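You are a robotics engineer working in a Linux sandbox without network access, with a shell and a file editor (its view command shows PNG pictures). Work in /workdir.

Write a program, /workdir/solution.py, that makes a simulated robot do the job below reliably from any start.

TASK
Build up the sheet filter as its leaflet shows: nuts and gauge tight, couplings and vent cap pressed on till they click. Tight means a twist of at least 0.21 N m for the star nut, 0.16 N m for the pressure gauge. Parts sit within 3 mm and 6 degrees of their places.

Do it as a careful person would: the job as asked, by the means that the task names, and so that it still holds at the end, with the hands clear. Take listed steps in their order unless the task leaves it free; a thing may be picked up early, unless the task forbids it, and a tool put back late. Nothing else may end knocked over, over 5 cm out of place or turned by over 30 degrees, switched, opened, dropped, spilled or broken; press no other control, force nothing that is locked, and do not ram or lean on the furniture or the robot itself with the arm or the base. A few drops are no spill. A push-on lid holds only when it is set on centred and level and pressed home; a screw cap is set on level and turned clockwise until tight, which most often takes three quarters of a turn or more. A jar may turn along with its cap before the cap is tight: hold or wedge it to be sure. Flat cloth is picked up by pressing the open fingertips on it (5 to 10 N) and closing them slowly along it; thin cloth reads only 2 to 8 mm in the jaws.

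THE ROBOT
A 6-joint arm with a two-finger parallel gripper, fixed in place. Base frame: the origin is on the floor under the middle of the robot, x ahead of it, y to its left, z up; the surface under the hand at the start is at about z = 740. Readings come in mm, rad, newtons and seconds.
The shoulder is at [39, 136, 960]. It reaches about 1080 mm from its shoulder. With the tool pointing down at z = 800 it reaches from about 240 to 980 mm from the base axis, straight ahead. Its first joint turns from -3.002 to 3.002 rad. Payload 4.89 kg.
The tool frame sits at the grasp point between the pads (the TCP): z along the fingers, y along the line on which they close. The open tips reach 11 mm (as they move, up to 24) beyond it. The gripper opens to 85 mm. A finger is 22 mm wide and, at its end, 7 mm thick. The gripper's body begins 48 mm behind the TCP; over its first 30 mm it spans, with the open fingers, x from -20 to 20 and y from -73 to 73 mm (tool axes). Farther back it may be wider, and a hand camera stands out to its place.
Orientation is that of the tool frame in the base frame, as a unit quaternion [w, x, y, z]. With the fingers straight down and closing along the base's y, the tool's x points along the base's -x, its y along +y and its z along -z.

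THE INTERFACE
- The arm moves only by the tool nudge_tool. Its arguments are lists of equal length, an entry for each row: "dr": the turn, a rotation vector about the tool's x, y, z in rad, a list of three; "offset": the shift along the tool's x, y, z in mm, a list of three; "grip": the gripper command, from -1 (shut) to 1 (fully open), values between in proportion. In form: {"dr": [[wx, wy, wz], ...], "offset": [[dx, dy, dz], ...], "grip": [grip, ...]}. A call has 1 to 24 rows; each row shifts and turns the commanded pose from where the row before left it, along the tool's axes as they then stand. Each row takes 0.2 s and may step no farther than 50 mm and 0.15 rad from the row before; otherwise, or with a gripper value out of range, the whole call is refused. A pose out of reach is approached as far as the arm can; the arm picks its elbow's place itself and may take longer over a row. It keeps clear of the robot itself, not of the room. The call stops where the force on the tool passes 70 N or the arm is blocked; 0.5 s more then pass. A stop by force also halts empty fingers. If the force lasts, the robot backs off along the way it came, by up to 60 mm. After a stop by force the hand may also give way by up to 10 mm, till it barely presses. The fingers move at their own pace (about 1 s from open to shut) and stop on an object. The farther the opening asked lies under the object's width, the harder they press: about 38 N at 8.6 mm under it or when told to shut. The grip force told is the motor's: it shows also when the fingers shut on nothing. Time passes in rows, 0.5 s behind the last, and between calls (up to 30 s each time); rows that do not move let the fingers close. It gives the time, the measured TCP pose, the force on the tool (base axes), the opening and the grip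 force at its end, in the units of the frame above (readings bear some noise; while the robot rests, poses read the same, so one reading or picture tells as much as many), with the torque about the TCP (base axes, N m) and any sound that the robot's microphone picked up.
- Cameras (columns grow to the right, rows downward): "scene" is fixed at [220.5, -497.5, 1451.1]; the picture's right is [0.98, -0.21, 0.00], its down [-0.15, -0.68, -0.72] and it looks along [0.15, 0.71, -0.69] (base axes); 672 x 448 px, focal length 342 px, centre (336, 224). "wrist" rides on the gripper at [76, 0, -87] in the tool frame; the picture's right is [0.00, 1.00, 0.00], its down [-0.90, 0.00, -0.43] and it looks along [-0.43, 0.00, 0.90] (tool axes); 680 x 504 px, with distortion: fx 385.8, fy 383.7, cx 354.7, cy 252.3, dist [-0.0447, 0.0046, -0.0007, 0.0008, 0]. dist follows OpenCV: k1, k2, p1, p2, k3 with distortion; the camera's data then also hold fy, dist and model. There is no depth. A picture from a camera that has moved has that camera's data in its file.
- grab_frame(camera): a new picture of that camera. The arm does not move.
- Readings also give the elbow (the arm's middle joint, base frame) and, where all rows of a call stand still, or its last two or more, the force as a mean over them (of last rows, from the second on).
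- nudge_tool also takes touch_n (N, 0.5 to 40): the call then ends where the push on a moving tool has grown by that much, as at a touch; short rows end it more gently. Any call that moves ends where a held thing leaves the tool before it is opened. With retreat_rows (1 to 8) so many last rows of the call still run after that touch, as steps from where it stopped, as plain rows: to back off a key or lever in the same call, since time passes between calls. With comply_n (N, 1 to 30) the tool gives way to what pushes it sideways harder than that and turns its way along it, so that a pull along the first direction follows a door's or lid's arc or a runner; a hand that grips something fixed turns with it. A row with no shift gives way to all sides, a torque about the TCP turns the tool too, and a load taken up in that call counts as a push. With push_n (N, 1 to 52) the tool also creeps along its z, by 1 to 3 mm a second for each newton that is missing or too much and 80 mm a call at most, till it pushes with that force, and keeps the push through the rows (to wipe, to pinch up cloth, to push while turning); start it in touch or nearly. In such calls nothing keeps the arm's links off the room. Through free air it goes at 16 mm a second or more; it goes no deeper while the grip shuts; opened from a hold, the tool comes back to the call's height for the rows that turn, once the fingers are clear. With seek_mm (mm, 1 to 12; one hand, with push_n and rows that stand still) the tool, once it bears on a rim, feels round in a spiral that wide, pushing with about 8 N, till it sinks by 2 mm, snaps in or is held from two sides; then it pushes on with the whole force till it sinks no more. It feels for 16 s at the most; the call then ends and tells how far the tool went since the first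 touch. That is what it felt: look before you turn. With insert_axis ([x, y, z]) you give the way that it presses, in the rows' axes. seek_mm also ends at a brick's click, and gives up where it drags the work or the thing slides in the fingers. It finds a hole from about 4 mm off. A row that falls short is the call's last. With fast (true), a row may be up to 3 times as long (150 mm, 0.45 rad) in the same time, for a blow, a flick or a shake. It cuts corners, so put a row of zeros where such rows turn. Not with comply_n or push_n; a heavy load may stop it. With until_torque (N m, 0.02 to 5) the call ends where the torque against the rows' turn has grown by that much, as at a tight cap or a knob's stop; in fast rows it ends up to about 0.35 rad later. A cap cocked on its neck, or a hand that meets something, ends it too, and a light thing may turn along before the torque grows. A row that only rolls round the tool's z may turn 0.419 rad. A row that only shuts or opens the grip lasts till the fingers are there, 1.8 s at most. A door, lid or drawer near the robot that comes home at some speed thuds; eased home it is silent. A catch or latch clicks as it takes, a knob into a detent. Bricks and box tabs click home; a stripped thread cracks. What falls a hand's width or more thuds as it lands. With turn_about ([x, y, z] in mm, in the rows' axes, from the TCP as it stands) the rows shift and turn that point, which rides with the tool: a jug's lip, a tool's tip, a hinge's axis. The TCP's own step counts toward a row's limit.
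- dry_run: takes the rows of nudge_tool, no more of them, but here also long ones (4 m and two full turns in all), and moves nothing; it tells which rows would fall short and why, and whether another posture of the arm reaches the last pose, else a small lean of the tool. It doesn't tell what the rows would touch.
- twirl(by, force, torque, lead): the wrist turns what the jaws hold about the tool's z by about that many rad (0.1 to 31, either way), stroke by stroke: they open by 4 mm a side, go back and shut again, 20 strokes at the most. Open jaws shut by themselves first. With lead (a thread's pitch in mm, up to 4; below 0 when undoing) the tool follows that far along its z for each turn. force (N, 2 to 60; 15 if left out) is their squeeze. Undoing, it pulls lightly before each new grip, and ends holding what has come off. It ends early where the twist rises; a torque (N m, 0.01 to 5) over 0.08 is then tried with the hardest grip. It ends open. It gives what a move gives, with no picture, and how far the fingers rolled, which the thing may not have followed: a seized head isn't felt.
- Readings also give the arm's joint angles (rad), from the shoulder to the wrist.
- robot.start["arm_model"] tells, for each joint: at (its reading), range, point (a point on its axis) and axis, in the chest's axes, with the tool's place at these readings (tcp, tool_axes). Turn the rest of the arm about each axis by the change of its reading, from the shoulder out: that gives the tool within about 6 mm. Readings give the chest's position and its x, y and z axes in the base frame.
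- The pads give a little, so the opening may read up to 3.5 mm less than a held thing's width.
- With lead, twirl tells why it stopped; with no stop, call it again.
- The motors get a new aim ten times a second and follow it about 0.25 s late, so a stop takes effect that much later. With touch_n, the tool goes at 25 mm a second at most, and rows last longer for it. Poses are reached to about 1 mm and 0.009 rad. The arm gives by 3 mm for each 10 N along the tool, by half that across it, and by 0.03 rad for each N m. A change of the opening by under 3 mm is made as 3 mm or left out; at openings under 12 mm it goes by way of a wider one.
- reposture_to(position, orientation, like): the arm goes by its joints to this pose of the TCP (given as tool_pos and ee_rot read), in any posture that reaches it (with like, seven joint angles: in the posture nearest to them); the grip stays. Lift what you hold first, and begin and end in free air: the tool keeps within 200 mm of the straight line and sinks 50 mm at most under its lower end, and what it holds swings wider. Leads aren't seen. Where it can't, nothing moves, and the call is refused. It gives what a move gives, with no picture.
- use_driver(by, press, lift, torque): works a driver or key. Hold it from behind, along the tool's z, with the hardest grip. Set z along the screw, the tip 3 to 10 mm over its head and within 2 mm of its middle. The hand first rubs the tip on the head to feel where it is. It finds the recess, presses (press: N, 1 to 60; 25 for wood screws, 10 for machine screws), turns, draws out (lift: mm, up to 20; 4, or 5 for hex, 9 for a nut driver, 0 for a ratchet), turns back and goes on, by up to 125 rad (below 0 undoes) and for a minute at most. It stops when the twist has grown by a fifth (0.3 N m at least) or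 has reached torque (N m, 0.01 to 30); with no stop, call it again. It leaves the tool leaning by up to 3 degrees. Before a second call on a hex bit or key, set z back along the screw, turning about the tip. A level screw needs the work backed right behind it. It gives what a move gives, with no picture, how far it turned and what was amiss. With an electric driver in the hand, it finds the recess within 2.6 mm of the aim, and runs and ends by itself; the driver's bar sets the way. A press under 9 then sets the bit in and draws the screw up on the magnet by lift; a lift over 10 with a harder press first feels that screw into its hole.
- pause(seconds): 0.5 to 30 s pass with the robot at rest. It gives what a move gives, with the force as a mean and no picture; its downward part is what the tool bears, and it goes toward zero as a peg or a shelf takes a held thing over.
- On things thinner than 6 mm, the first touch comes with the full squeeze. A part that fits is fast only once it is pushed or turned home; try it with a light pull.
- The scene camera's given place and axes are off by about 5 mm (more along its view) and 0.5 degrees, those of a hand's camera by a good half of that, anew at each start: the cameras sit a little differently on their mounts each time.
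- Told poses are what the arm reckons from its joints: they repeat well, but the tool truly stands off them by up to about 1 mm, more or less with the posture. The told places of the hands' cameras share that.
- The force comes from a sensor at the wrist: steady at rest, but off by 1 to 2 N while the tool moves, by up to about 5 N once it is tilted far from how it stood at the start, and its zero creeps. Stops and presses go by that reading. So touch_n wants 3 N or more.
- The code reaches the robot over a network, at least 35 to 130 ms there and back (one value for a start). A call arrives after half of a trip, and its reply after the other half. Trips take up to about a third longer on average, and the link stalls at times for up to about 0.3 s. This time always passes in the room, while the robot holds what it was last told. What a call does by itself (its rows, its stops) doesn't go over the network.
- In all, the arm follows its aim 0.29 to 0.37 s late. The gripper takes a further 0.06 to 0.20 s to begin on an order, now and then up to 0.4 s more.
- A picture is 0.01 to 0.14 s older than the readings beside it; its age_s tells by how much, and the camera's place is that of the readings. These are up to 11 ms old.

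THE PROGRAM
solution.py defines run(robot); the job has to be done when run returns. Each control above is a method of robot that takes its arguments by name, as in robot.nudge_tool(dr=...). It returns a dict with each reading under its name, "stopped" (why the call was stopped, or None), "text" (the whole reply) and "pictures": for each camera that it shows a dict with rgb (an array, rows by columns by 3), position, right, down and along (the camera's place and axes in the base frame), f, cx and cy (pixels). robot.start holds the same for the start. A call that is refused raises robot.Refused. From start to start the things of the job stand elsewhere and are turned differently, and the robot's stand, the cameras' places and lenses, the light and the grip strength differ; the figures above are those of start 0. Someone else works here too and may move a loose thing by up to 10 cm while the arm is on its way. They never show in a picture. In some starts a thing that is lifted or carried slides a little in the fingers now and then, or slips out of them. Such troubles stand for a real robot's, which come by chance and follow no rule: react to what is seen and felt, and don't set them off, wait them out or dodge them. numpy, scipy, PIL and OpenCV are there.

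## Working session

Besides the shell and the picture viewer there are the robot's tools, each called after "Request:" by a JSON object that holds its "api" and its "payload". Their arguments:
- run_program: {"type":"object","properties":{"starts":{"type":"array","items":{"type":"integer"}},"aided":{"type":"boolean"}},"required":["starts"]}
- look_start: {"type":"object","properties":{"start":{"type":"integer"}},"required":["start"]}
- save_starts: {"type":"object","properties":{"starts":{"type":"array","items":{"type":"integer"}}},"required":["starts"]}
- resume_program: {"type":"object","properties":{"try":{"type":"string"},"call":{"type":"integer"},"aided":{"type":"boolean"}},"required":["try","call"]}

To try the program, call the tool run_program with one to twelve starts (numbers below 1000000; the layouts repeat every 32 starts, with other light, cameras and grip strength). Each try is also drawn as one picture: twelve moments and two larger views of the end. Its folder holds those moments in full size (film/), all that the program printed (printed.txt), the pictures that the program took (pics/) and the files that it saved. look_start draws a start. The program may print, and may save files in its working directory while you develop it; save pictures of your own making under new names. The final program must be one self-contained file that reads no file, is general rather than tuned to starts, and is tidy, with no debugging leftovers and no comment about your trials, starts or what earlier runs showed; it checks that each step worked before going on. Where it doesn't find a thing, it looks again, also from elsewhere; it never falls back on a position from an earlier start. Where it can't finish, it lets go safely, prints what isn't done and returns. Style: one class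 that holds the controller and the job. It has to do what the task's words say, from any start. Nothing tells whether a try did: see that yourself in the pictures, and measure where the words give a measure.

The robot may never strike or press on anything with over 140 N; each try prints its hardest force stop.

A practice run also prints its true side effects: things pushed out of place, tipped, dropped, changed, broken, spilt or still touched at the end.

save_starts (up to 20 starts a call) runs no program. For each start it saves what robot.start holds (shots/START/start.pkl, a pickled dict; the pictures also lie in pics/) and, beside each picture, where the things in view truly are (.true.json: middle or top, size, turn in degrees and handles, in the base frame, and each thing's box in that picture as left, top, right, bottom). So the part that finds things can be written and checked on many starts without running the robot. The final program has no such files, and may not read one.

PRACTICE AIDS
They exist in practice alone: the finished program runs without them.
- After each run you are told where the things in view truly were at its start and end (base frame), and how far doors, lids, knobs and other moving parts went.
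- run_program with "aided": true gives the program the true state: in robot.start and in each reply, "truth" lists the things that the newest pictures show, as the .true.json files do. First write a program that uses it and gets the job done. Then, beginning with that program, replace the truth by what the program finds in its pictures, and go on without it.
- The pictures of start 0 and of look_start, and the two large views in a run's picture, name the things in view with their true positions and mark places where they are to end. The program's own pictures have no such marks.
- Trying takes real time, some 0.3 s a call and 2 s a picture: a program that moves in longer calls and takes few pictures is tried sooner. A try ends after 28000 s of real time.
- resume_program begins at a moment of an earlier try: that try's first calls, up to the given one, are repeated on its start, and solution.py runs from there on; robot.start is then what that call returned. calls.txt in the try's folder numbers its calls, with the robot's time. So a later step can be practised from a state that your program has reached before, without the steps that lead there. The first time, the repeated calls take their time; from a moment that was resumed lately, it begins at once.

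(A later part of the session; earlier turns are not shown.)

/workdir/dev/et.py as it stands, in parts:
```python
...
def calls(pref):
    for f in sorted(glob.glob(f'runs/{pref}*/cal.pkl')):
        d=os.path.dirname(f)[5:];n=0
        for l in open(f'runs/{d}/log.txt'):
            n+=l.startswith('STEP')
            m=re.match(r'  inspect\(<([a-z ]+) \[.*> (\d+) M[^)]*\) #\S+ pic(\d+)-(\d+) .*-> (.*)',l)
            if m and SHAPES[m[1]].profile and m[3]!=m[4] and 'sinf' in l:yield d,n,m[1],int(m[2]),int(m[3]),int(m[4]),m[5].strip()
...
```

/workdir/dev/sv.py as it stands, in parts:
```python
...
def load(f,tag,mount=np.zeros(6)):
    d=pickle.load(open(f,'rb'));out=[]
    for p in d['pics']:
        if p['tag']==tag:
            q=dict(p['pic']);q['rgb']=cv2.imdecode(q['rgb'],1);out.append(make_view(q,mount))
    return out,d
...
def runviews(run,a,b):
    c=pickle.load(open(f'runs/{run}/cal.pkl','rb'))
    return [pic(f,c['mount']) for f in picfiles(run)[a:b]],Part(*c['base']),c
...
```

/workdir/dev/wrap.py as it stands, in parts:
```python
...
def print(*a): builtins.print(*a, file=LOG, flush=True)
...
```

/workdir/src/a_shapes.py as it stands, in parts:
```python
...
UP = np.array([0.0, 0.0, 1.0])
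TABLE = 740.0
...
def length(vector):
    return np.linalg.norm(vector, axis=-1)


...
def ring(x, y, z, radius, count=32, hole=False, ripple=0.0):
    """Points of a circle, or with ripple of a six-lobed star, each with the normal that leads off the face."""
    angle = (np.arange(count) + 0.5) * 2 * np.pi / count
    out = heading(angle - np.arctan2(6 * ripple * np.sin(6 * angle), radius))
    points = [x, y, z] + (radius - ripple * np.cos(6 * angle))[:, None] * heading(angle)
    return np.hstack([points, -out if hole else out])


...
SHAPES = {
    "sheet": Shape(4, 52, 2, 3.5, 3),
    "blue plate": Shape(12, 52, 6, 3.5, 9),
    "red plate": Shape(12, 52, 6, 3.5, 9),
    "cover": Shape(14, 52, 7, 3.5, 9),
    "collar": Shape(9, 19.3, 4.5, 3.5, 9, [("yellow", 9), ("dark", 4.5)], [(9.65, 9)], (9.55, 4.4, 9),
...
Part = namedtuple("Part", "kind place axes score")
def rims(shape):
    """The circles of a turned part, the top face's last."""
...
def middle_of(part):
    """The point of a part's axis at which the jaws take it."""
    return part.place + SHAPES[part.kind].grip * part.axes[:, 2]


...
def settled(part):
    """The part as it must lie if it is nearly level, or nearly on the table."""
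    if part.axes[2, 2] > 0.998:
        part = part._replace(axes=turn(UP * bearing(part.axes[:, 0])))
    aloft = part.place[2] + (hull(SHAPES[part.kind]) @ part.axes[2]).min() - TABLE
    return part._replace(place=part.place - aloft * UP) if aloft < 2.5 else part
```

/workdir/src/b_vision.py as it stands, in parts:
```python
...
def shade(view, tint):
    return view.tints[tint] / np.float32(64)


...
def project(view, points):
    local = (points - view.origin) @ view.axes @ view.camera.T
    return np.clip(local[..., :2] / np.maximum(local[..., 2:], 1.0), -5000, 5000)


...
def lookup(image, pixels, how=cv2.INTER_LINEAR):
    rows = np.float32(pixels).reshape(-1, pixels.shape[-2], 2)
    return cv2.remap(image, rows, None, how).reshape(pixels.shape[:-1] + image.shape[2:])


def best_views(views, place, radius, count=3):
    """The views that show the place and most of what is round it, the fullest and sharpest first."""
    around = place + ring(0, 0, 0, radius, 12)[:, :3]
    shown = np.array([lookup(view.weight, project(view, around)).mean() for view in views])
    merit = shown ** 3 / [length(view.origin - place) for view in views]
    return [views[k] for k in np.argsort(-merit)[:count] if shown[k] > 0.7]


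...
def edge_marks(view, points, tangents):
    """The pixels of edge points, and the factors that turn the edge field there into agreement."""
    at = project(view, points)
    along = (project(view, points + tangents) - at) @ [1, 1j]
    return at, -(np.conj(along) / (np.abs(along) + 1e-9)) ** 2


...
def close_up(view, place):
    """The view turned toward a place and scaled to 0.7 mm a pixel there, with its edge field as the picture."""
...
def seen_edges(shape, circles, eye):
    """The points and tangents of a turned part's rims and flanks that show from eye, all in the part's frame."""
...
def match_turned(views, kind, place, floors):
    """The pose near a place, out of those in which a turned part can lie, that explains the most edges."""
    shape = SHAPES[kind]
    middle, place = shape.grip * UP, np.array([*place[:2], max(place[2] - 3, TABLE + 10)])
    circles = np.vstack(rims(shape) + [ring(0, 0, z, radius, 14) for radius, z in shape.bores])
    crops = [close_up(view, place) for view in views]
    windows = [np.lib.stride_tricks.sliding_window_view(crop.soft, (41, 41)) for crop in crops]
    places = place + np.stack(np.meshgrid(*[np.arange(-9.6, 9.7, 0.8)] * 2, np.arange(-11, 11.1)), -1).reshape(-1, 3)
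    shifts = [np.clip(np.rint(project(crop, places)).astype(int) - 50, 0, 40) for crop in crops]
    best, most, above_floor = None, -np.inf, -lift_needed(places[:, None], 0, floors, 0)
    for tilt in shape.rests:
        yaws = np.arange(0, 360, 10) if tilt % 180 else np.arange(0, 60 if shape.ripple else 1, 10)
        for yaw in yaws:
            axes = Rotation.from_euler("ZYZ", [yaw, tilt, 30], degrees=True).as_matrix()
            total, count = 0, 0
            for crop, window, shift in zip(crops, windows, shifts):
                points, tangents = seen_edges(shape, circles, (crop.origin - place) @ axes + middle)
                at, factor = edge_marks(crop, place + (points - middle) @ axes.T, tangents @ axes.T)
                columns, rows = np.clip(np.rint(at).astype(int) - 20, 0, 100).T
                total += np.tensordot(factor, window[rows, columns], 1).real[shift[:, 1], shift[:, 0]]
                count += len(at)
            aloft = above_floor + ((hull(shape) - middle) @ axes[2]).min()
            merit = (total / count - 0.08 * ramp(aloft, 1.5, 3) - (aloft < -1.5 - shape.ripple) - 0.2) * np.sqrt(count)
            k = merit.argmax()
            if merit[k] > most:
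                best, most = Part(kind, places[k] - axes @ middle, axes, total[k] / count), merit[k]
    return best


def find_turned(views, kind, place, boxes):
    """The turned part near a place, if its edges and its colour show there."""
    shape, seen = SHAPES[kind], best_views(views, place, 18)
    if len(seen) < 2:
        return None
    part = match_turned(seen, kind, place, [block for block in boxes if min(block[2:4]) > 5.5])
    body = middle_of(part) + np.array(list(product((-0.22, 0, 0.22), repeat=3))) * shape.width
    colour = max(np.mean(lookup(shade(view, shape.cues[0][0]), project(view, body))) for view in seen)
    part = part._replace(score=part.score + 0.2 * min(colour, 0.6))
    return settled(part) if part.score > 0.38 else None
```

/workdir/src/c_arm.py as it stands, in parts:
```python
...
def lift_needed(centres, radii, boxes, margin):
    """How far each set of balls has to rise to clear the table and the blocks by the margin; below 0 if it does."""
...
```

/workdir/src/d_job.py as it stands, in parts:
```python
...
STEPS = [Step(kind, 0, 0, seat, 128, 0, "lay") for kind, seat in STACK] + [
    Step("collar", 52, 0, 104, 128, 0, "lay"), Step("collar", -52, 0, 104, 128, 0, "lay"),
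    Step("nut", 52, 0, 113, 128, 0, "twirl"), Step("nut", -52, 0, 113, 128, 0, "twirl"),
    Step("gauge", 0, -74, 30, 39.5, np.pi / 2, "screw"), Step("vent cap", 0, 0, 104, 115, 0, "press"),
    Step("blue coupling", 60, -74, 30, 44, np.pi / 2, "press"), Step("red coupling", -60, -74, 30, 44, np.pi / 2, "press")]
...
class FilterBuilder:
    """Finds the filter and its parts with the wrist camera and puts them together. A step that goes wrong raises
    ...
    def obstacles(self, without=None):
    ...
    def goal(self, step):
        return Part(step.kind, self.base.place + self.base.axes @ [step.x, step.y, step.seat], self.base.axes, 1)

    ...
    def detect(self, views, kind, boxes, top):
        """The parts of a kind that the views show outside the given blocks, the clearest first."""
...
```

```bash
cd /workdir && export OMP_NUM_THREADS=1 OPENBLAS_NUM_THREADS=1 && cat > dev/t.py <<'EOF'
from dev.ed import *
sub(V,"""    best, most, above_floor = None, -np.inf, -lift_needed(places[:, None], 0, floors, 0)
""","""    above_floor = places[:, 2] - TABLE - lift_needed(places[:, None] * [1, 1, 0] + TABLE * UP, 0, floors, 0)
    best, most = None, -np.inf
""")
sub(V,"""    return settled(part) if part.score > 0.38 else None""","""    return settled(part) if part.score > 0.36 else None""")
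EOF
python -m dev.t && (python -m dev.et 030 0 nut collar > dev/et0.txt & python -m dev.et 030 1 nut collar > dev/et1.txt; wait; sort -k1,1 -k2,2n dev/et0.txt dev/et1.txt > dev/et2.txt; wc -l dev/et2.txt; sed 's/  */ /g; s/\. / /g; s/\.\]/]/g' dev/et2.txt | cut -c1-200)
```

```text
149 dev/et2.txt
start1 276 collar 120 -
start1 278 collar 250 old | [134 1 4] t0/0 s0.69 e1.7
start1 280 collar 120 old | [134 0 4] t0/0 s0.74 e1.9
start1 289 collar 120 old | [ 66 149 4] t0/0 s0.78 e1.1
start1 291 collar 120 old | [-71 94 5] t0/0 s0.74 e1.0
start1 293 collar 120 old | [-71 93 5] t0/0 s0.76 e0.8 | [-102 109 19] t90/0 s0.38 e37.5
start1 298 nut 120 old | [240 -9 14] t0/0 s0.70 e0.7
start1 302 nut 120 -
start1 304 nut 250 old | [109 -2 22] t53/None s0.44 e1730.3
start1 306 nut 120 old | [ 88 -79 21] t90/0 s0.40 e283.1
start1 308 nut 120 old | [ 93 -71 21] t90/0 s0.46 e278.5 | [ 47 -41 21] t90/0 s0.43 e329.2 | [71 -8 23] t90/0 s0.39 e306.3
start1 310 nut 120 old | [ 93 -71 21] t90/0 s0.49 e278.5 | [ 47 -48 21] t90/0 s0.44 e327.9 | [71 -7 21] t90/0 s0.37 e306.5
start1 312 nut 120 old | [ 365 -103 14] t0/0 s0.51 e0.5 | [ 88 -81 21] t90/0 s0.42 e275.3 | [ 96 -31 21] t90/0 s0.40 e283.0
start1 314 nut 120 old | [ 52 -41 21] t90/0 s0.44 e316.4 | [ 32 -37 21] t90/0 s0.43 e336.1
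start1 316 nut 120 old | [ 93 -71 21] t90/0 s0.38 e278.7
start1 318 nut 120 old | [81 -7 22] t53/None s0.42 e1730.3 | [131 -47 86] t53/None s0.40 e1730.3
start1 322 nut 120 old | [71 10 24] t90/None s0.42 e1730.3 | [ 94 -70 21] t90/None s0.41 e1730.3 | [72 -8 81] t90/None s0.37 e1730.3
start1 324 nut 120 old | [ 87 -70 21] t90/None s0.44 e1730.3 | [86 4 21] t90/None s0.43 e1730.3
start1 326 nut 120 old | [ 93 -68 21] t90/None s0.39 e1730.3
start10 123 collar 120 - | [-66 -74 41] t90/180 s0.40 e154.4 | [-119 -53 5] t0/180 s0.39 e207.0
start10 125 collar 250 old | [-31 171 10] t90/90 s0.44 e1.3 | [-118 -52 5] t0/180 s0.39 e205.8
start10 127 collar 120 old | [-27 174 10] t90/90 s0.42 e4.5 | [-22 185 57] t90/90 s0.36 e50.4
start10 129 collar 120 old | [-51 164 10] t90/90 s0.46 e0.9
start10 131 collar 120 old | [-50 164 10] t90/90 s0.49 e1.1
start10 133 collar 120 old | [-41 98 5] t0/0 s0.78 e1.0
start10 140 nut 120 -
start10 142 nut 250 old | [183 134 14] t0/0 s0.57 e2.7 | [86 -2 21] t0/0 s0.50 e1.4 | [ 54 -43 22] t53/0 s0.44 e51.2
start10 144 nut 120 old | [86 -1 22] t0/0 s0.48 e1.1 | [ 93 -74 21] t90/0 s0.42 e72.5
start10 146 nut 120 old | [206 -7 14] t0/0 s0.62 e0.3
start10 151 nut 120 old | [19 99 14] t0/0 s0.69 e0.6 | [-36 41 79] t90/0 s0.45 e108.3 | [-30 34 21] t90/0 s0.36 e79.7
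start10 153 nut 120 old | [ 18 100 14] t0/0 s0.63 e1.3 | [-25 47 16] t53/0 s0.37 e67.1
start13 156 collar 120 -
start13 158 collar 250 old | [ 28 -160 5] t0/0 s0.80 e1.1 | [ 31 -138 50] t0/0 s0.37 e51.2
start13 160 collar 120 old | [ 29 -161 5] t0/0 s0.81 e0.6
start13 167 nut 120 old | [ 86 -74 21] t90/0 s0.41 e84.0
start13 169 nut 120 old | [ 46 -42 21] t90/0 s0.45 e116.0 | [ 93 -75 21] t90/0 s0.42 e85.5
start13 171 nut 120 old | [156 -23 14] t0/0 s0.68 e0.3 | [ 88 -77 21] t90/0 s0.38 e90.7
start13 173 nut 120 old | [156 -23 14] t0/0 s0.62 e0.3 | [ 46 -44 21] t90/0 s0.44 e116.4 | [ 93 -75 21] t90/0 s0.44 e85.5 | [73 -5 22] t90/0 s0.36 e82.2
start13 175 nut 120 old | [157 -23 14] t0/0 s0.66 e1.0 | [ 94 -76 21] t90/0 s0.46 e85.6 | [ 46 -41 21] t90/0 s0.40 e115.7 | [72 -8 22] t90/0 s0.37 e82.3
start13 177 nut 120 - | [156 -22 14] t0/0 s0.63 e1.5
start13 179 nut 250 old | [156 -22 14] t0/0 s0.63 e0.9 | [188 23 16] t90/90 s0.45 e2.0
start13 181 nut 120 old | [156 -22 14] t0/0 s0.67 e0.8 | [188 23 16] t90/90 s0.43 e1.9
start13 183 nut 120 old | [225 13 14] t0/0 s0.69 e0.2 | [156 -23 14] t0/0 s0.64 e0.4
start13 190 nut 120 -
start13 192 nut 250 old | [-53 -55 22] t53/0 s0.39 e164.4 | [-76 -42 60] t53/0 s0.38 e155.6
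start13 194 nut 120 -
start13 196 nut 250 -
start13 198 nut 250 - | [-60 127 16] t53/0 s0.37 e208.1
start13 200 nut 250 old
start13 202 nut 120 -
start15 267 collar 120 - | [-30 27 17] t90/0 s0.40 e119.9
start15 269 collar 250 old | [-53 -75 41] t90/0 s0.36 e132.4
start15 271 collar 120 -
start15 273 collar 250 - | [ 56 -79 40] t90/0 s0.37 e82.9
start15 275 collar 250 old | [ 77 -71 18] t90/0 s0.38 e95.9
start15 277 collar 120 -
start15 279 collar 250 -
start18 143 collar 120 -
start18 145 collar 250 old
start18 147 collar 120 old | [-40 -44 18] t90/90 s0.37 e271.8
start18 149 collar 120 old | [-155 9 10] t90/90 s0.44 e394.0
start18 151 collar 120 -
start18 153 collar 250 - | [-307 -39 10] t90/90 s0.46 e538.5
start18 155 collar 250 -
start18 157 collar 250 -
start18 191 collar 120 old | [206 -41 4] t0/180 s0.73 e1.4
start18 195 collar 120 -
start18 197 collar 250 old | [ 80 -43 11] t0/0 s0.36 e3.5
start18 199 collar 120 old | [ 78 -43 12] t0/0 s0.80 e1.2
start18 206 nut 120 old | [ 94 -72 21] t90/0 s0.43 e128.3 | [ 88 -11 86] t90/0 s0.38 e153.1 | [25 33 41] t90/0 s0.37 e206.9
start18 208 nut 120 old | [ 46 -46 23] t90/0 s0.44 e172.7 | [ 93 -77 21] t90/0 s0.42 e130.5
start18 210 nut 120 old | [ 46 -43 21] t90/0 s0.43 e172.2 | [ 94 -76 21] t90/0 s0.42 e129.5
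start18 212 nut 120 old | [ 33 -42 21] t90/0 s0.43 e177.5
start18 214 nut 120 old | [214 -41 14] t0/0 s0.46 e0.1 | [ 93 -76 21] t90/0 s0.45 e129.7 | [71 5 56] t90/0 s0.36 e153.3
start18 216 nut 120 old | [ 46 -45 21] t90/0 s0.44 e172.5 | [ 94 -77 21] t90/0 s0.42 e129.9 | [72 2 22] t90/0 s0.38 e144.7
start18 218 nut 120 -
start18 220 nut 250 old | [-30 -46 23] t53/0 s0.47 e240.7 | [-53 -46 25] t53/0 s0.38 e264.3
start18 222 nut 120 - | [ 30 -44 23] t90/0 s0.40 e180.5
start18 224 nut 250 old | [ 13 -153 92] t53/0 s0.48 e245.0 | [ -7 -103 16] t53/0 s0.47 e230.5 | [ 58 -104 16] t53/0 s0.45 e169.4 | [ -24 -143 80] t53/0 s0.45 e268.7 | [ -57 -103 16] t53/0 s0.44 e278.6
start18 226 nut 120 old
start18 228 nut 120 old | [-33 27 21] t90/0 s0.42 e254.7 | [-12 30 82] t90/0 s0.41 e248.3 | [27 27 21] t90/0 s0.38 e197.8
start18 230 nut 120 - | [-25 27 24] t90/0 s0.38 e248.1
start18 232 nut 250 old | [-30 33 46] t90/0 s0.41 e255.6 | [17 28 35] t90/0 s0.38 e208.8
start18 234 nut 120 old | [-19 32 24] t90/0 s0.47 e246.0 | [15 32 21] t90/0 s0.46 e213.7
start18 240 nut 120 -
start18 242 nut 250 old | [-81 -29 68] t53/0 s0.38 e303.9
start18 244 nut 120 old | [217 -41 14] t0/0 s0.47 e3.0
start25 168 collar 120 old | [133 -6 4] t0/0 s0.73 e0.8 | [ 78 -72 16] t90/0 s0.44 e87.3
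start25 170 collar 120 old | [133 -6 4] t0/0 s0.74 e0.9
start25 177 collar 120 old | [-72 -71 42] t90/0 s0.38 e157.0
start25 179 collar 120 -
start25 181 collar 250 -
start25 183 collar 250 -
start25 185 collar 250 old | [ 71 -58 16] t90/0 s0.44 e110.6
start25 187 collar 120 - | [ 32 -41 16] t90/0 s0.39 e102.8 | [65 1 68] t90/0 s0.38 e42.3
start25 215 collar 120 old | [-43 135 4] t0/180 s0.78 e1.0
start25 222 nut 120 old | [68 93 6] t180/180 s0.57 e1.4
start25 224 nut 120 old | [67 93 6] t180/180 s0.63 e0.9
start25 226 nut 120 old | [193 -35 16] t90/90 s0.43 e2.6
start25 228 nut 120 old | [202 -5 14] t0/0 s0.70 e1.2 | [272 224 14] t0/0 s0.60 e1.2
start25 230 nut 120 old | [133 -1 14] t0/0 s0.68 e1.5 | [ 53 -44 36] t90/0 s0.36 e97.1
start25 235 nut 120 old | [235 100 14] t0/0 s0.70 e0.3
start25 239 nut 120 -
start25 241 nut 250 old | [115 153 14] t0/0 s0.60 e3.6 | [-52 -50 22] t53/0 s0.41 e161.7
start25 243 nut 120 old | [112 152 14] t0/0 s0.65 e0.5
start4 257 collar 120 old | [ 57 -64 51] t90/90 s0.41 e183.4 | [-13 41 16] t90/90 s0.38 e153.9
start4 259 collar 120 -
start4 261 collar 250 old | [130 97 10] t90/90 s0.54 e1.2
start4 263 collar 120 old | [130 97 10] t90/90 s0.61 e1.1
start4 265 collar 120 old | [ 97 -181 4] t0/90 s0.49 e5.0
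start4 270 collar 120 old | [164 -41 4] t0/90 s0.49 e4.9
start4 272 collar 120 old | [165 -42 4] t0/90 s0.49 e5.1
start4 277 collar 120 old | [165 -74 10] t90/90 s0.51 e2.0
start4 279 collar 120 old | [199 -41 4] t0/180 s0.76 e2.0
start4 284 collar 120 old | [199 -75 4] t0/0 s0.75 e0.9
start4 288 collar 120 -
start4 290 collar 250 old | [-22 -13 108] t0/0 s0.48 e5.6
start4 292 collar 120 old | [-306 -136 10] t90/0 s0.55 e326.6 | [ -7 -27 16] t90/0 s0.37 e90.1
start4 294 collar 120 old | [-55 -77 42] t90/0 s0.36 e96.8
start4 296 collar 120 old | [ 83 -12 18] t90/180 s0.42 e92.9 | [98 -3 16] t90/180 s0.39 e99.9 | [79 -9 52] t90/180 s0.38 e60.0
start4 298 collar 120 old | [ 41 -39 18] t90/180 s0.56 e95.1 | [ 79 -70 16] t90/180 s0.38 e116.4 | [ 69 -15 100] t90/180 s0.37 e24.2
start4 300 collar 120 old | [ 77 -73 16] t90/180 s0.50 e117.9 | [106 -89 10] t90/180 s0.38 e141.5 | [ 89 -47 98] t90/180 s0.37 e61.7 | [ 66 -11 68] t90/180 s0.36 e40.7
start4 302 collar 120 -
start4 304 collar 250 old | [ 42 -39 16] t90/180 s0.52 e97.1 | [ 43 -51 34] t90/180 s0.48 e87.7 | [ 79 -75 18] t90/180 s0.41 e117.9 | [ 61 -99 74] t90/180 s0.37 e104.5
start4 306 collar 120 old | [-2 41 44] t90/0 s0.39 e84.8 | [ 44 -55 18] t90/180 s0.38 e102.5
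start4 308 collar 120 old | [ 77 -73 16] t90/None s0.38 e1730.3
start4 310 collar 120 -
start4 312 collar 250 - | [ 77 -79 16] t90/180 s0.37 e121.9
start4 314 collar 250 -
start4 316 collar 250 old | [-21 -17 108] t0/0 s0.54 e4.2 | [ 91 -20 17] t90/180 s0.38 e98.0
start4 318 collar 120 - | [-306 -136 10] t90/0 s0.52 e322.5
start4 347 nut 120 old | [199 -77 14] t0/0 s0.66 e1.1 | [ 321 -109 14] t0/0 s0.53 e2.0
start4 351 nut 120 -
start4 353 nut 250 old | [112 -41 84] t53/0 s0.40 e226.6 | [137 -61 67] t53/0 s0.36 e193.4
start4 355 nut 120 old | [ 94 -70 21] t90/0 s0.42 e233.0 | [72 4 21] t90/56 s0.39 e218.5 | [ 46 -47 21] t90/56 s0.38 e277.1
start4 357 nut 120 old | [ 45 -45 21] t90/56 s0.46 e275.5 | [ 92 -75 21] t90/0 s0.41 e233.5 | [72 -8 21] t90/56 s0.38 e226.4
start9 108 collar 120 - | [ 44 -51 16] t90/0 s0.40 e188.4
start9 110 collar 250 old | [-53 -75 42] t90/0 s0.42 e283.3 | [-121 -208 10] t90/0 s0.40 e415.2
start9 112 collar 120 - | [-18 107 39] t90/0 s0.37 e212.0
start9 114 collar 250 old | [188 70 5] t0/0 s0.69 e0.7 | [ -0 157 10] t90/0 s0.53 e207.8
start9 116 collar 120 old | [187 71 5] t0/0 s0.80 e1.1
start9 123 collar 120 old | [24 35 12] t0/0 s0.54 e0.3 | [-19 30 102] t90/0 s0.50 e77.5 | [ 71 -22 16] t90/0 s0.38 e74.6
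start9 125 collar 120 old | [24 36 13] t0/0 s0.87 e1.1 | [ 21 -35 16] t90/0 s0.39 e71.4
start9 127 collar 120 old | [33 93 4] t0/0 s0.77 e0.8
start9 134 nut 120 old | [139 13 14] t0/0 s0.71 e0.2 | [ 87 -72 21] t90/0 s0.44 e97.5 | [ 87 -13 107] t90/0 s0.39 e115.3
start9 136 nut 120 old | [140 13 14] t0/0 s0.69 e0.7
start9 141 nut 120 old | [ 87 -146 16] t53/58 s0.44 e1.2
start9 143 nut 120 old | [ 87 -146 16] t53/58 s0.49 e1.7
start9 145 nut 120 old | [ 103 -190 14] t0/0 s0.65 e1.0 | [ -25 -203 14] t0/0 s0.40 e130.4
```

```bash
cd /workdir && export OMP_NUM_THREADS=1 OPENBLAS_NUM_THREADS=1 && cat dev/crop.py dev/mont.py && python -m dev.crop 030 1:310,311:93,-71,21:35 1:310,311:47,-48,21:35 13:181,182:188,23,16:35 18:234,235:-19,32,24:35 18:224,225:-7,-103,16:35 9:143,144:87,-146,16:35 10:144,145:86,-1,22:35 4:298,299:41,-39,18:35 4:292,293:-306,-136,10:35 10:131,132:-50,164,10:35 25:226,227:193,-35,16:35 18:214,215:214,-41,14:35
```

```text
from dev.sv import *
# python -m dev.crop RUN start:pic:x,y,z:half ...
ims=[]
for a in sys.argv[2:]:
    s,ks,loc,h=a.split(':');h=int(h)
    for k in map(int,ks.split(',')):
        V,B,c=runviews(f'{sys.argv[1]}_start{s}',k,k+1);v=V[0];p=project(v,B.place+B.axes@np.array(loc.split(','),float)).astype(int)
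        im=cv2.copyMakeBorder(bgr(v),400,400,400,400,0);p=np.clip(p+400,h,[1080-h,904+400-h])
        im=cv2.resize(im[p[1]-h:p[1]+h,p[0]-h:p[0]+h],(330,330),interpolation=cv2.INTER_CUBIC);cv2.putText(im,f'{s}:{k}',(5,20),0,.7,(0,255,255),2);ims.append(im)
cv2.imwrite('dev/o.png',mont(ims,6 if len(ims)>8 else 4))
import pickle,cv2,numpy as np,sys
def mont(ims,cols):
    h=max(i.shape[0] for i in ims);w=max(i.shape[1] for i in ims)
    rows=(len(ims)+cols-1)//cols
    M=np.zeros((rows*h,cols*w,3),np.uint8)
    for k,i in enumerate(ims):
        M[k//cols*h:k//cols*h+i.shape[0],k%cols*w:k%cols*w+i.shape[1]]=i
    return M
if __name__=='__main__':
  for cam in('scene','wrist'):
    for g in range(4):
        ims=[]
        for s in range(g*6,g*6+6):
            d=pickle.load(open(f'shots/{s}/start.pkl','rb'))
            im=d['pictures'][cam]['rgb'][...,::-1].copy()
            cv2.putText(im,str(s),(5,25),0,1,(0,255,0),2)
            ims.append(im)
        cv2.imwrite(f'dev/m_{cam}{g}.png',mont(ims,3))
```

View /workdir/dev/o.png

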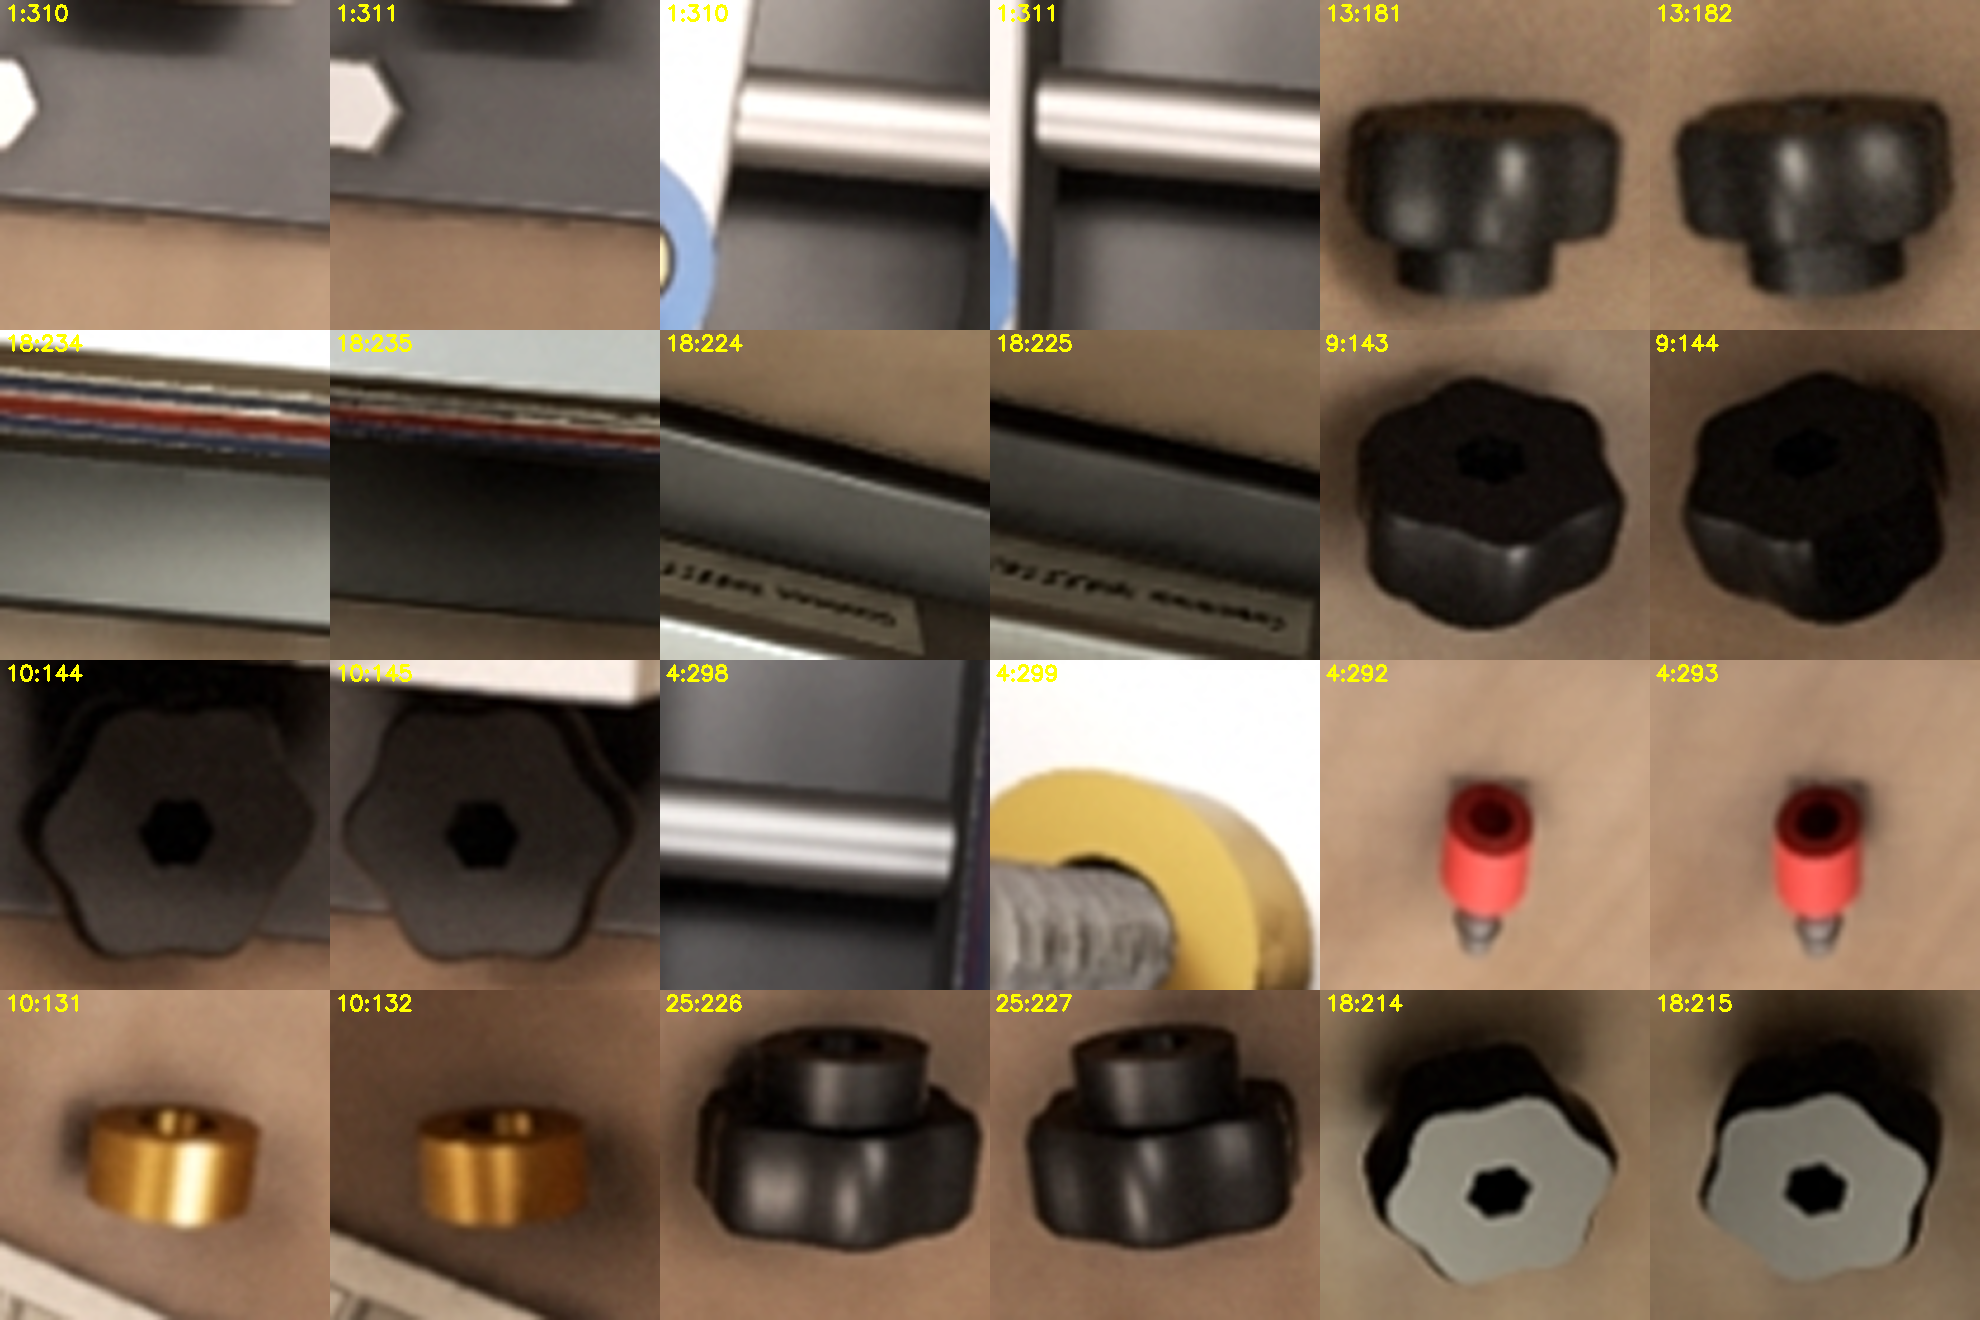

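```bash
cd /workdir && export OMP_NUM_THREADS=1 OPENBLAS_NUM_THREADS=1 && cat > dev/ft.py <<'EOF'
from dev.sv import *
def calls(pref):
    for f in sorted(glob.glob(f'runs/{pref}*/cal.pkl')):
        d=os.path.dirname(f)[5:];n=0
        for l in open(f'runs/{d}/log.txt'):
            n+=l.startswith('STEP')
            m=re.match(r'  inspect\(<([a-z ]+) \[.*> (\d+) M[^)]*\) #\S+ pic(\d+)-(\d+) .*-> (.*)',l)
            if m and SHAPES[m[1]].profile and m[3]!=m[4]:yield d,n,m[1],int(m[2]),int(m[3]),int(m[4]),m[5].strip()
OUT=[]
def find_turned(views,kind,place,boxes):
    shape, seen = SHAPES[kind], best_views(views, place, 18)
    if len(seen) < 2: return None
    part = match_turned(seen, kind, place, [block for block in boxes if min(block[2:4]) > 5.5])
    if part.score<.2:return None
    body = middle_of(part) + np.array(list(product((-0.22, 0, 0.22), repeat=3))) * shape.width
    col={t:[lookup(shade(view, t), project(view, body)) for view in seen] for t in seen[0].tints}
    circles = np.vstack(rims(shape) + [ring(0, 0, z, radius, 14) for radius, z in shape.bores]);E=[]
    for v in seen:
        crop=close_up(v,middle_of(part))
        pts,tan=seen_edges(shape,circles,(crop.origin-part.place)@part.axes)
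        at,fa=edge_marks(crop,part.place+pts@part.axes.T,tan@part.axes.T);i=np.rint(at).astype(int).clip(0,140)
        E.append((at-70,fa,crop.soft[i[:,1],i[:,0]]))
    e,t=err(settled(part),T)
    OUT.append(dict(tag=TAG,kind=kind,part=tuple(part),e=length(e),tt=t and t.get('tilt'),col=col,E=E,loc=(middle_of(part)-B.place)@B.axes,clear=lift_needed(middle_of(part)[None],0,boxes,0)<7))
    return None
for i,(d,n,kind,dist,a,b,old) in enumerate(calls(sys.argv[1])):
    if i%2!=int(sys.argv[2]):continue
    V,B,c=runviews(d,a,b);f=FilterBuilder(R);f.base=B;f.leaflet=Part(*c['leaflet']);f.fitted=[f.goal(s) for s in STEPS[:n]]
    T=(c['truth'][a] or [])+(c['truth'][a+1] or []);TAG=(d,a,dist)
    if not T:continue
    f.detect(V,kind,f.obstacles(),144)
pickle.dump(OUT,open(f'dev/ft{sys.argv[2]}.pkl','wb'))
EOF
time (python -m dev.ft 030 0 & python -m dev.ft 030 1; wait); ls -la dev/ft*.pkl
```

```text
-rw-r--r-- 1 agent agent 5 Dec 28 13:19 dev/ft0.pkl
-rw-r--r-- 1 agent agent 5 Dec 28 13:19 dev/ft1.pkl
real	6m34.631s
user	12m21.902s
sys	0m31.166s
```

```bash
cd /workdir && export OMP_NUM_THREADS=1 OPENBLAS_NUM_THREADS=1 && sed -i 's/^for i,(d,n,kind,dist,a,b,old) in enumerate/sys.modules["dev.sv"].find_turned=find_turned\n&/' dev/ft.py && time (python -m dev.ft 030 0 & python -m dev.ft 030 1; wait); ls -la dev/ft*.pkl
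```

```text
-rw-r--r-- 1 agent agent 5659144 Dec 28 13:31 dev/ft0.pkl
-rw-r--r-- 1 agent agent 5766877 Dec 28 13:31 dev/ft1.pkl
real	6m30.072s
user	12m13.896s
sys	0m31.029s
```

```bash
cd /workdir && export OMP_NUM_THREADS=1 OPENBLAS_NUM_THREADS=1 && cat > dev/t2.py <<'EOF'
from dev.sv import *
D=pickle.load(open('dev/ft0.pkl','rb'))+pickle.load(open('dev/ft1.pkl','rb'))
D=[d for d in D if d['clear']]
def feats(d):
    k=d['kind'];sh=SHAPES[k];f={}
    col=d['col'][sh.cues[0][0]];f['cmax']=max(c.mean() for c in col);f['cmin']=min(c.mean() for c in col)
    at=np.vstack([e[0] for e in d['E']]);fa=np.concatenate([e[1] for e in d['E']]);fl=np.concatenate([e[2] for e in d['E']]);a=(fa*fl).real
    f['mean']=a.mean();f['old']=d['part'][3]+.2*min(f['cmax'],.6)
    def weakest(fa,a,p):
        w=(1+(fa*np.exp(1j*np.arange(8)*np.pi/4)[:,None]).real)**p
        return ((w@a)/w.sum(1))
    for p in(1,2,4):
        f[f'dir{p}']=np.mean([weakest(e[1],(e[1]*e[2]).real,p).min() for e in d['E']])
        f[f'dirm{p}']=np.mean([weakest(e[1],(e[1]*e[2]).real,p).mean() for e in d['E']])
    f['aniso']=np.mean([abs(e[2].mean()) for e in d['E']])
    f['cen']=np.mean([((e[1]-e[1].mean())*e[2]).real.mean() for e in d['E']])
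    f['vmin']=min((e[1]*e[2]).real.mean() for e in d['E'])
    u=(at@[1,1j]);u=u/abs(u).clip(1e-6);w=(1+(u*np.exp(1j*np.arange(8)*np.pi/4)[:,None]).real)**2
    f['half']=((w@a)/w.sum(1)).min()
    return f
for d in D:d['f']=feats(d)
if __name__=='__main__':
  for k in('collar','nut','gauge','vent cap','blue coupling','red coupling'):
    T=[d for d in D if d['kind']==k and d['e']<6];F=[d for d in D if d['kind']==k and d['e']>25]
    print(k,len(T),len(F))
    if not T or not F:continue
    for n in ('old','mean','cen','dir1','dir2','dir4','dirm4','vmin','half','cmax','cmin','aniso'):
        t=np.sort([d['f'][n] for d in T]);f=np.sort([d['f'][n] for d in F])[::-1]
        print('  %-6s'%n,'true low',np.percentile(t,[0,3,10,25,50]),'false high',f[[0,min(2,len(f)-1),min(8,len(f)-1),min(25,len(f)-1),len(f)//2]])
EOF
python -m dev.t2
```

```text
collar 100 624
  old    true low [0.36 0.4  0.47 0.58 0.73] false high [0.56 0.53 0.5  0.44 0.27]
  mean   true low [0.24 0.27 0.33 0.45 0.65] false high [0.55 0.49 0.4  0.36 0.23]
  cen    true low [0.16 0.23 0.31 0.45 0.65] false high [0.55 0.42 0.35 0.27 0.11]
  dir1   true low [0.16 0.2  0.27 0.39 0.57] false high [0.52 0.38 0.31 0.22 0.02]
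  dir2   true low [0.14 0.18 0.24 0.37 0.54] false high [ 0.51  0.36  0.29  0.2  -0.01]
  dir4   true low [0.06 0.12 0.21 0.33 0.51] false high [ 0.49  0.33  0.27  0.18 -0.04]
  dirm4  true low [0.23 0.27 0.33 0.45 0.65] false high [0.55 0.42 0.35 0.3  0.17]
  vmin   true low [-0.    0.21  0.27  0.39  0.6 ] false high [0.55 0.46 0.38 0.32 0.15]
  half   true low [0.19 0.21 0.25 0.35 0.57] false high [0.41 0.33 0.31 0.26 0.13]
  cmax   true low [0.15 0.3  0.67 0.76 0.8 ] false high [1.   1.   1.   0.78 0.  ]
  cmin   true low [0.   0.01 0.04 0.29 0.61] false high [1.   0.98 0.68 0.35 0.  ]
  aniso  true low [0.01 0.01 0.03 0.04 0.06] false high [0.68 0.59 0.51 0.45 0.26]
nut 96 254
  old    true low [0.33 0.43 0.46 0.53 0.62] false high [0.49 0.47 0.46 0.43 0.35]
  mean   true low [0.2  0.3  0.33 0.41 0.48] false high [0.37 0.35 0.32 0.28 0.21]
  cen    true low [0.2  0.26 0.33 0.41 0.48] false high [0.32 0.29 0.22 0.13 0.06]
  dir1   true low [0.17 0.24 0.29 0.37 0.42] false high [ 0.26  0.24  0.17  0.09 -0.05]
  dir2   true low [0.15 0.21 0.27 0.35 0.4 ] false high [ 0.25  0.22  0.16  0.07 -0.08]
  dir4   true low [0.12 0.19 0.22 0.33 0.38] false high [ 0.24  0.2   0.14  0.05 -0.1 ]
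  dirm4  true low [0.2  0.28 0.33 0.42 0.48] false high [0.32 0.29 0.23 0.19 0.12]
  vmin   true low [0.19 0.23 0.29 0.38 0.46] false high [0.34 0.33 0.29 0.25 0.16]
  half   true low [0.04 0.23 0.27 0.34 0.42] false high [0.31 0.26 0.23 0.18 0.1 ]
  cmax   true low [0.35 0.41 0.94 1.   1.  ] false high [1.   1.   1.   0.96 0.8 ]
  cmin   true low [0.14 0.18 0.28 0.8  0.97] false high [0.99 0.99 0.95 0.89 0.62]
  aniso  true low [0.01 0.02 0.03 0.03 0.05] false high [0.52 0.51 0.47 0.38 0.27]
gauge 17 36
  old    true low [0.37 0.39 0.4  0.41 0.5 ] false high [0.55 0.44 0.39 0.33 0.35]
  mean   true low [0.21 0.24 0.27 0.31 0.39] false high [0.4  0.27 0.25 0.18 0.21]
  cen    true low [0.18 0.18 0.23 0.29 0.39] false high [0.4  0.27 0.25 0.18 0.21]
  dir1   true low [0.06 0.1  0.2  0.25 0.31] false high [0.37 0.2  0.16 0.12 0.13]
  dir2   true low [0.04 0.09 0.17 0.23 0.29] false high [0.34 0.18 0.15 0.1  0.11]
  dir4   true low [0.02 0.07 0.14 0.18 0.27] false high [0.32 0.17 0.12 0.07 0.08]
  dirm4  true low [0.19 0.2  0.24 0.3  0.39] false high [0.4  0.27 0.25 0.18 0.21]
  vmin   true low [0.19 0.19 0.21 0.3  0.38] false high [0.38 0.25 0.2  0.12 0.16]
  half   true low [0.15 0.17 0.19 0.22 0.28] false high [0.37 0.19 0.16 0.09 0.13]
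  cmax   true low [0.19 0.32 0.52 0.62 0.91] false high [1.   0.99 0.95 0.7  0.8 ]
  cmin   true low [0.19 0.21 0.25 0.42 0.82] false high [0.97 0.96 0.88 0.41 0.7 ]
  aniso  true low [0.03 0.03 0.03 0.05 0.07] false high [0.25 0.17 0.14 0.09 0.1 ]
vent cap 20 15
  old    true low [0.64 0.64 0.66 0.71 0.74] false high [0.41 0.37 0.32 0.21 0.32]
  mean   true low [0.44 0.47 0.51 0.56 0.63] false high [0.28 0.24 0.21 0.18 0.21]
  cen    true low [0.44 0.45 0.47 0.55 0.61] false high [0.27 0.21 0.13 0.08 0.14]
  dir1   true low [0.38 0.41 0.46 0.49 0.57] false high [ 0.25  0.15  0.08 -0.09  0.08]
  dir2   true low [0.34 0.38 0.44 0.46 0.55] false high [ 0.23  0.15  0.07 -0.11  0.08]
  dir4   true low [0.26 0.29 0.35 0.43 0.53] false high [ 0.22  0.14  0.04 -0.12  0.05]
  dirm4  true low [0.43 0.46 0.49 0.57 0.63] false high [0.28 0.21 0.16 0.11 0.17]
  vmin   true low [0.4  0.42 0.45 0.51 0.59] false high [ 0.23  0.19  0.07 -0.03  0.11]
  half   true low [0.32 0.32 0.32 0.46 0.51] false high [ 0.17  0.12  0.07 -0.02  0.09]
  cmax   true low [0.6  0.62 0.93 1.   1.  ] false high [0.95 0.79 0.43 0.   0.45]
  cmin   true low [0.19 0.19 0.31 0.78 0.93] false high [0.41 0.24 0.   0.   0.  ]
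  aniso  true low [0.02 0.03 0.03 0.05 0.07] false high [0.28 0.25 0.16 0.04 0.18]
blue coupling 11 0
red coupling 4 0
```

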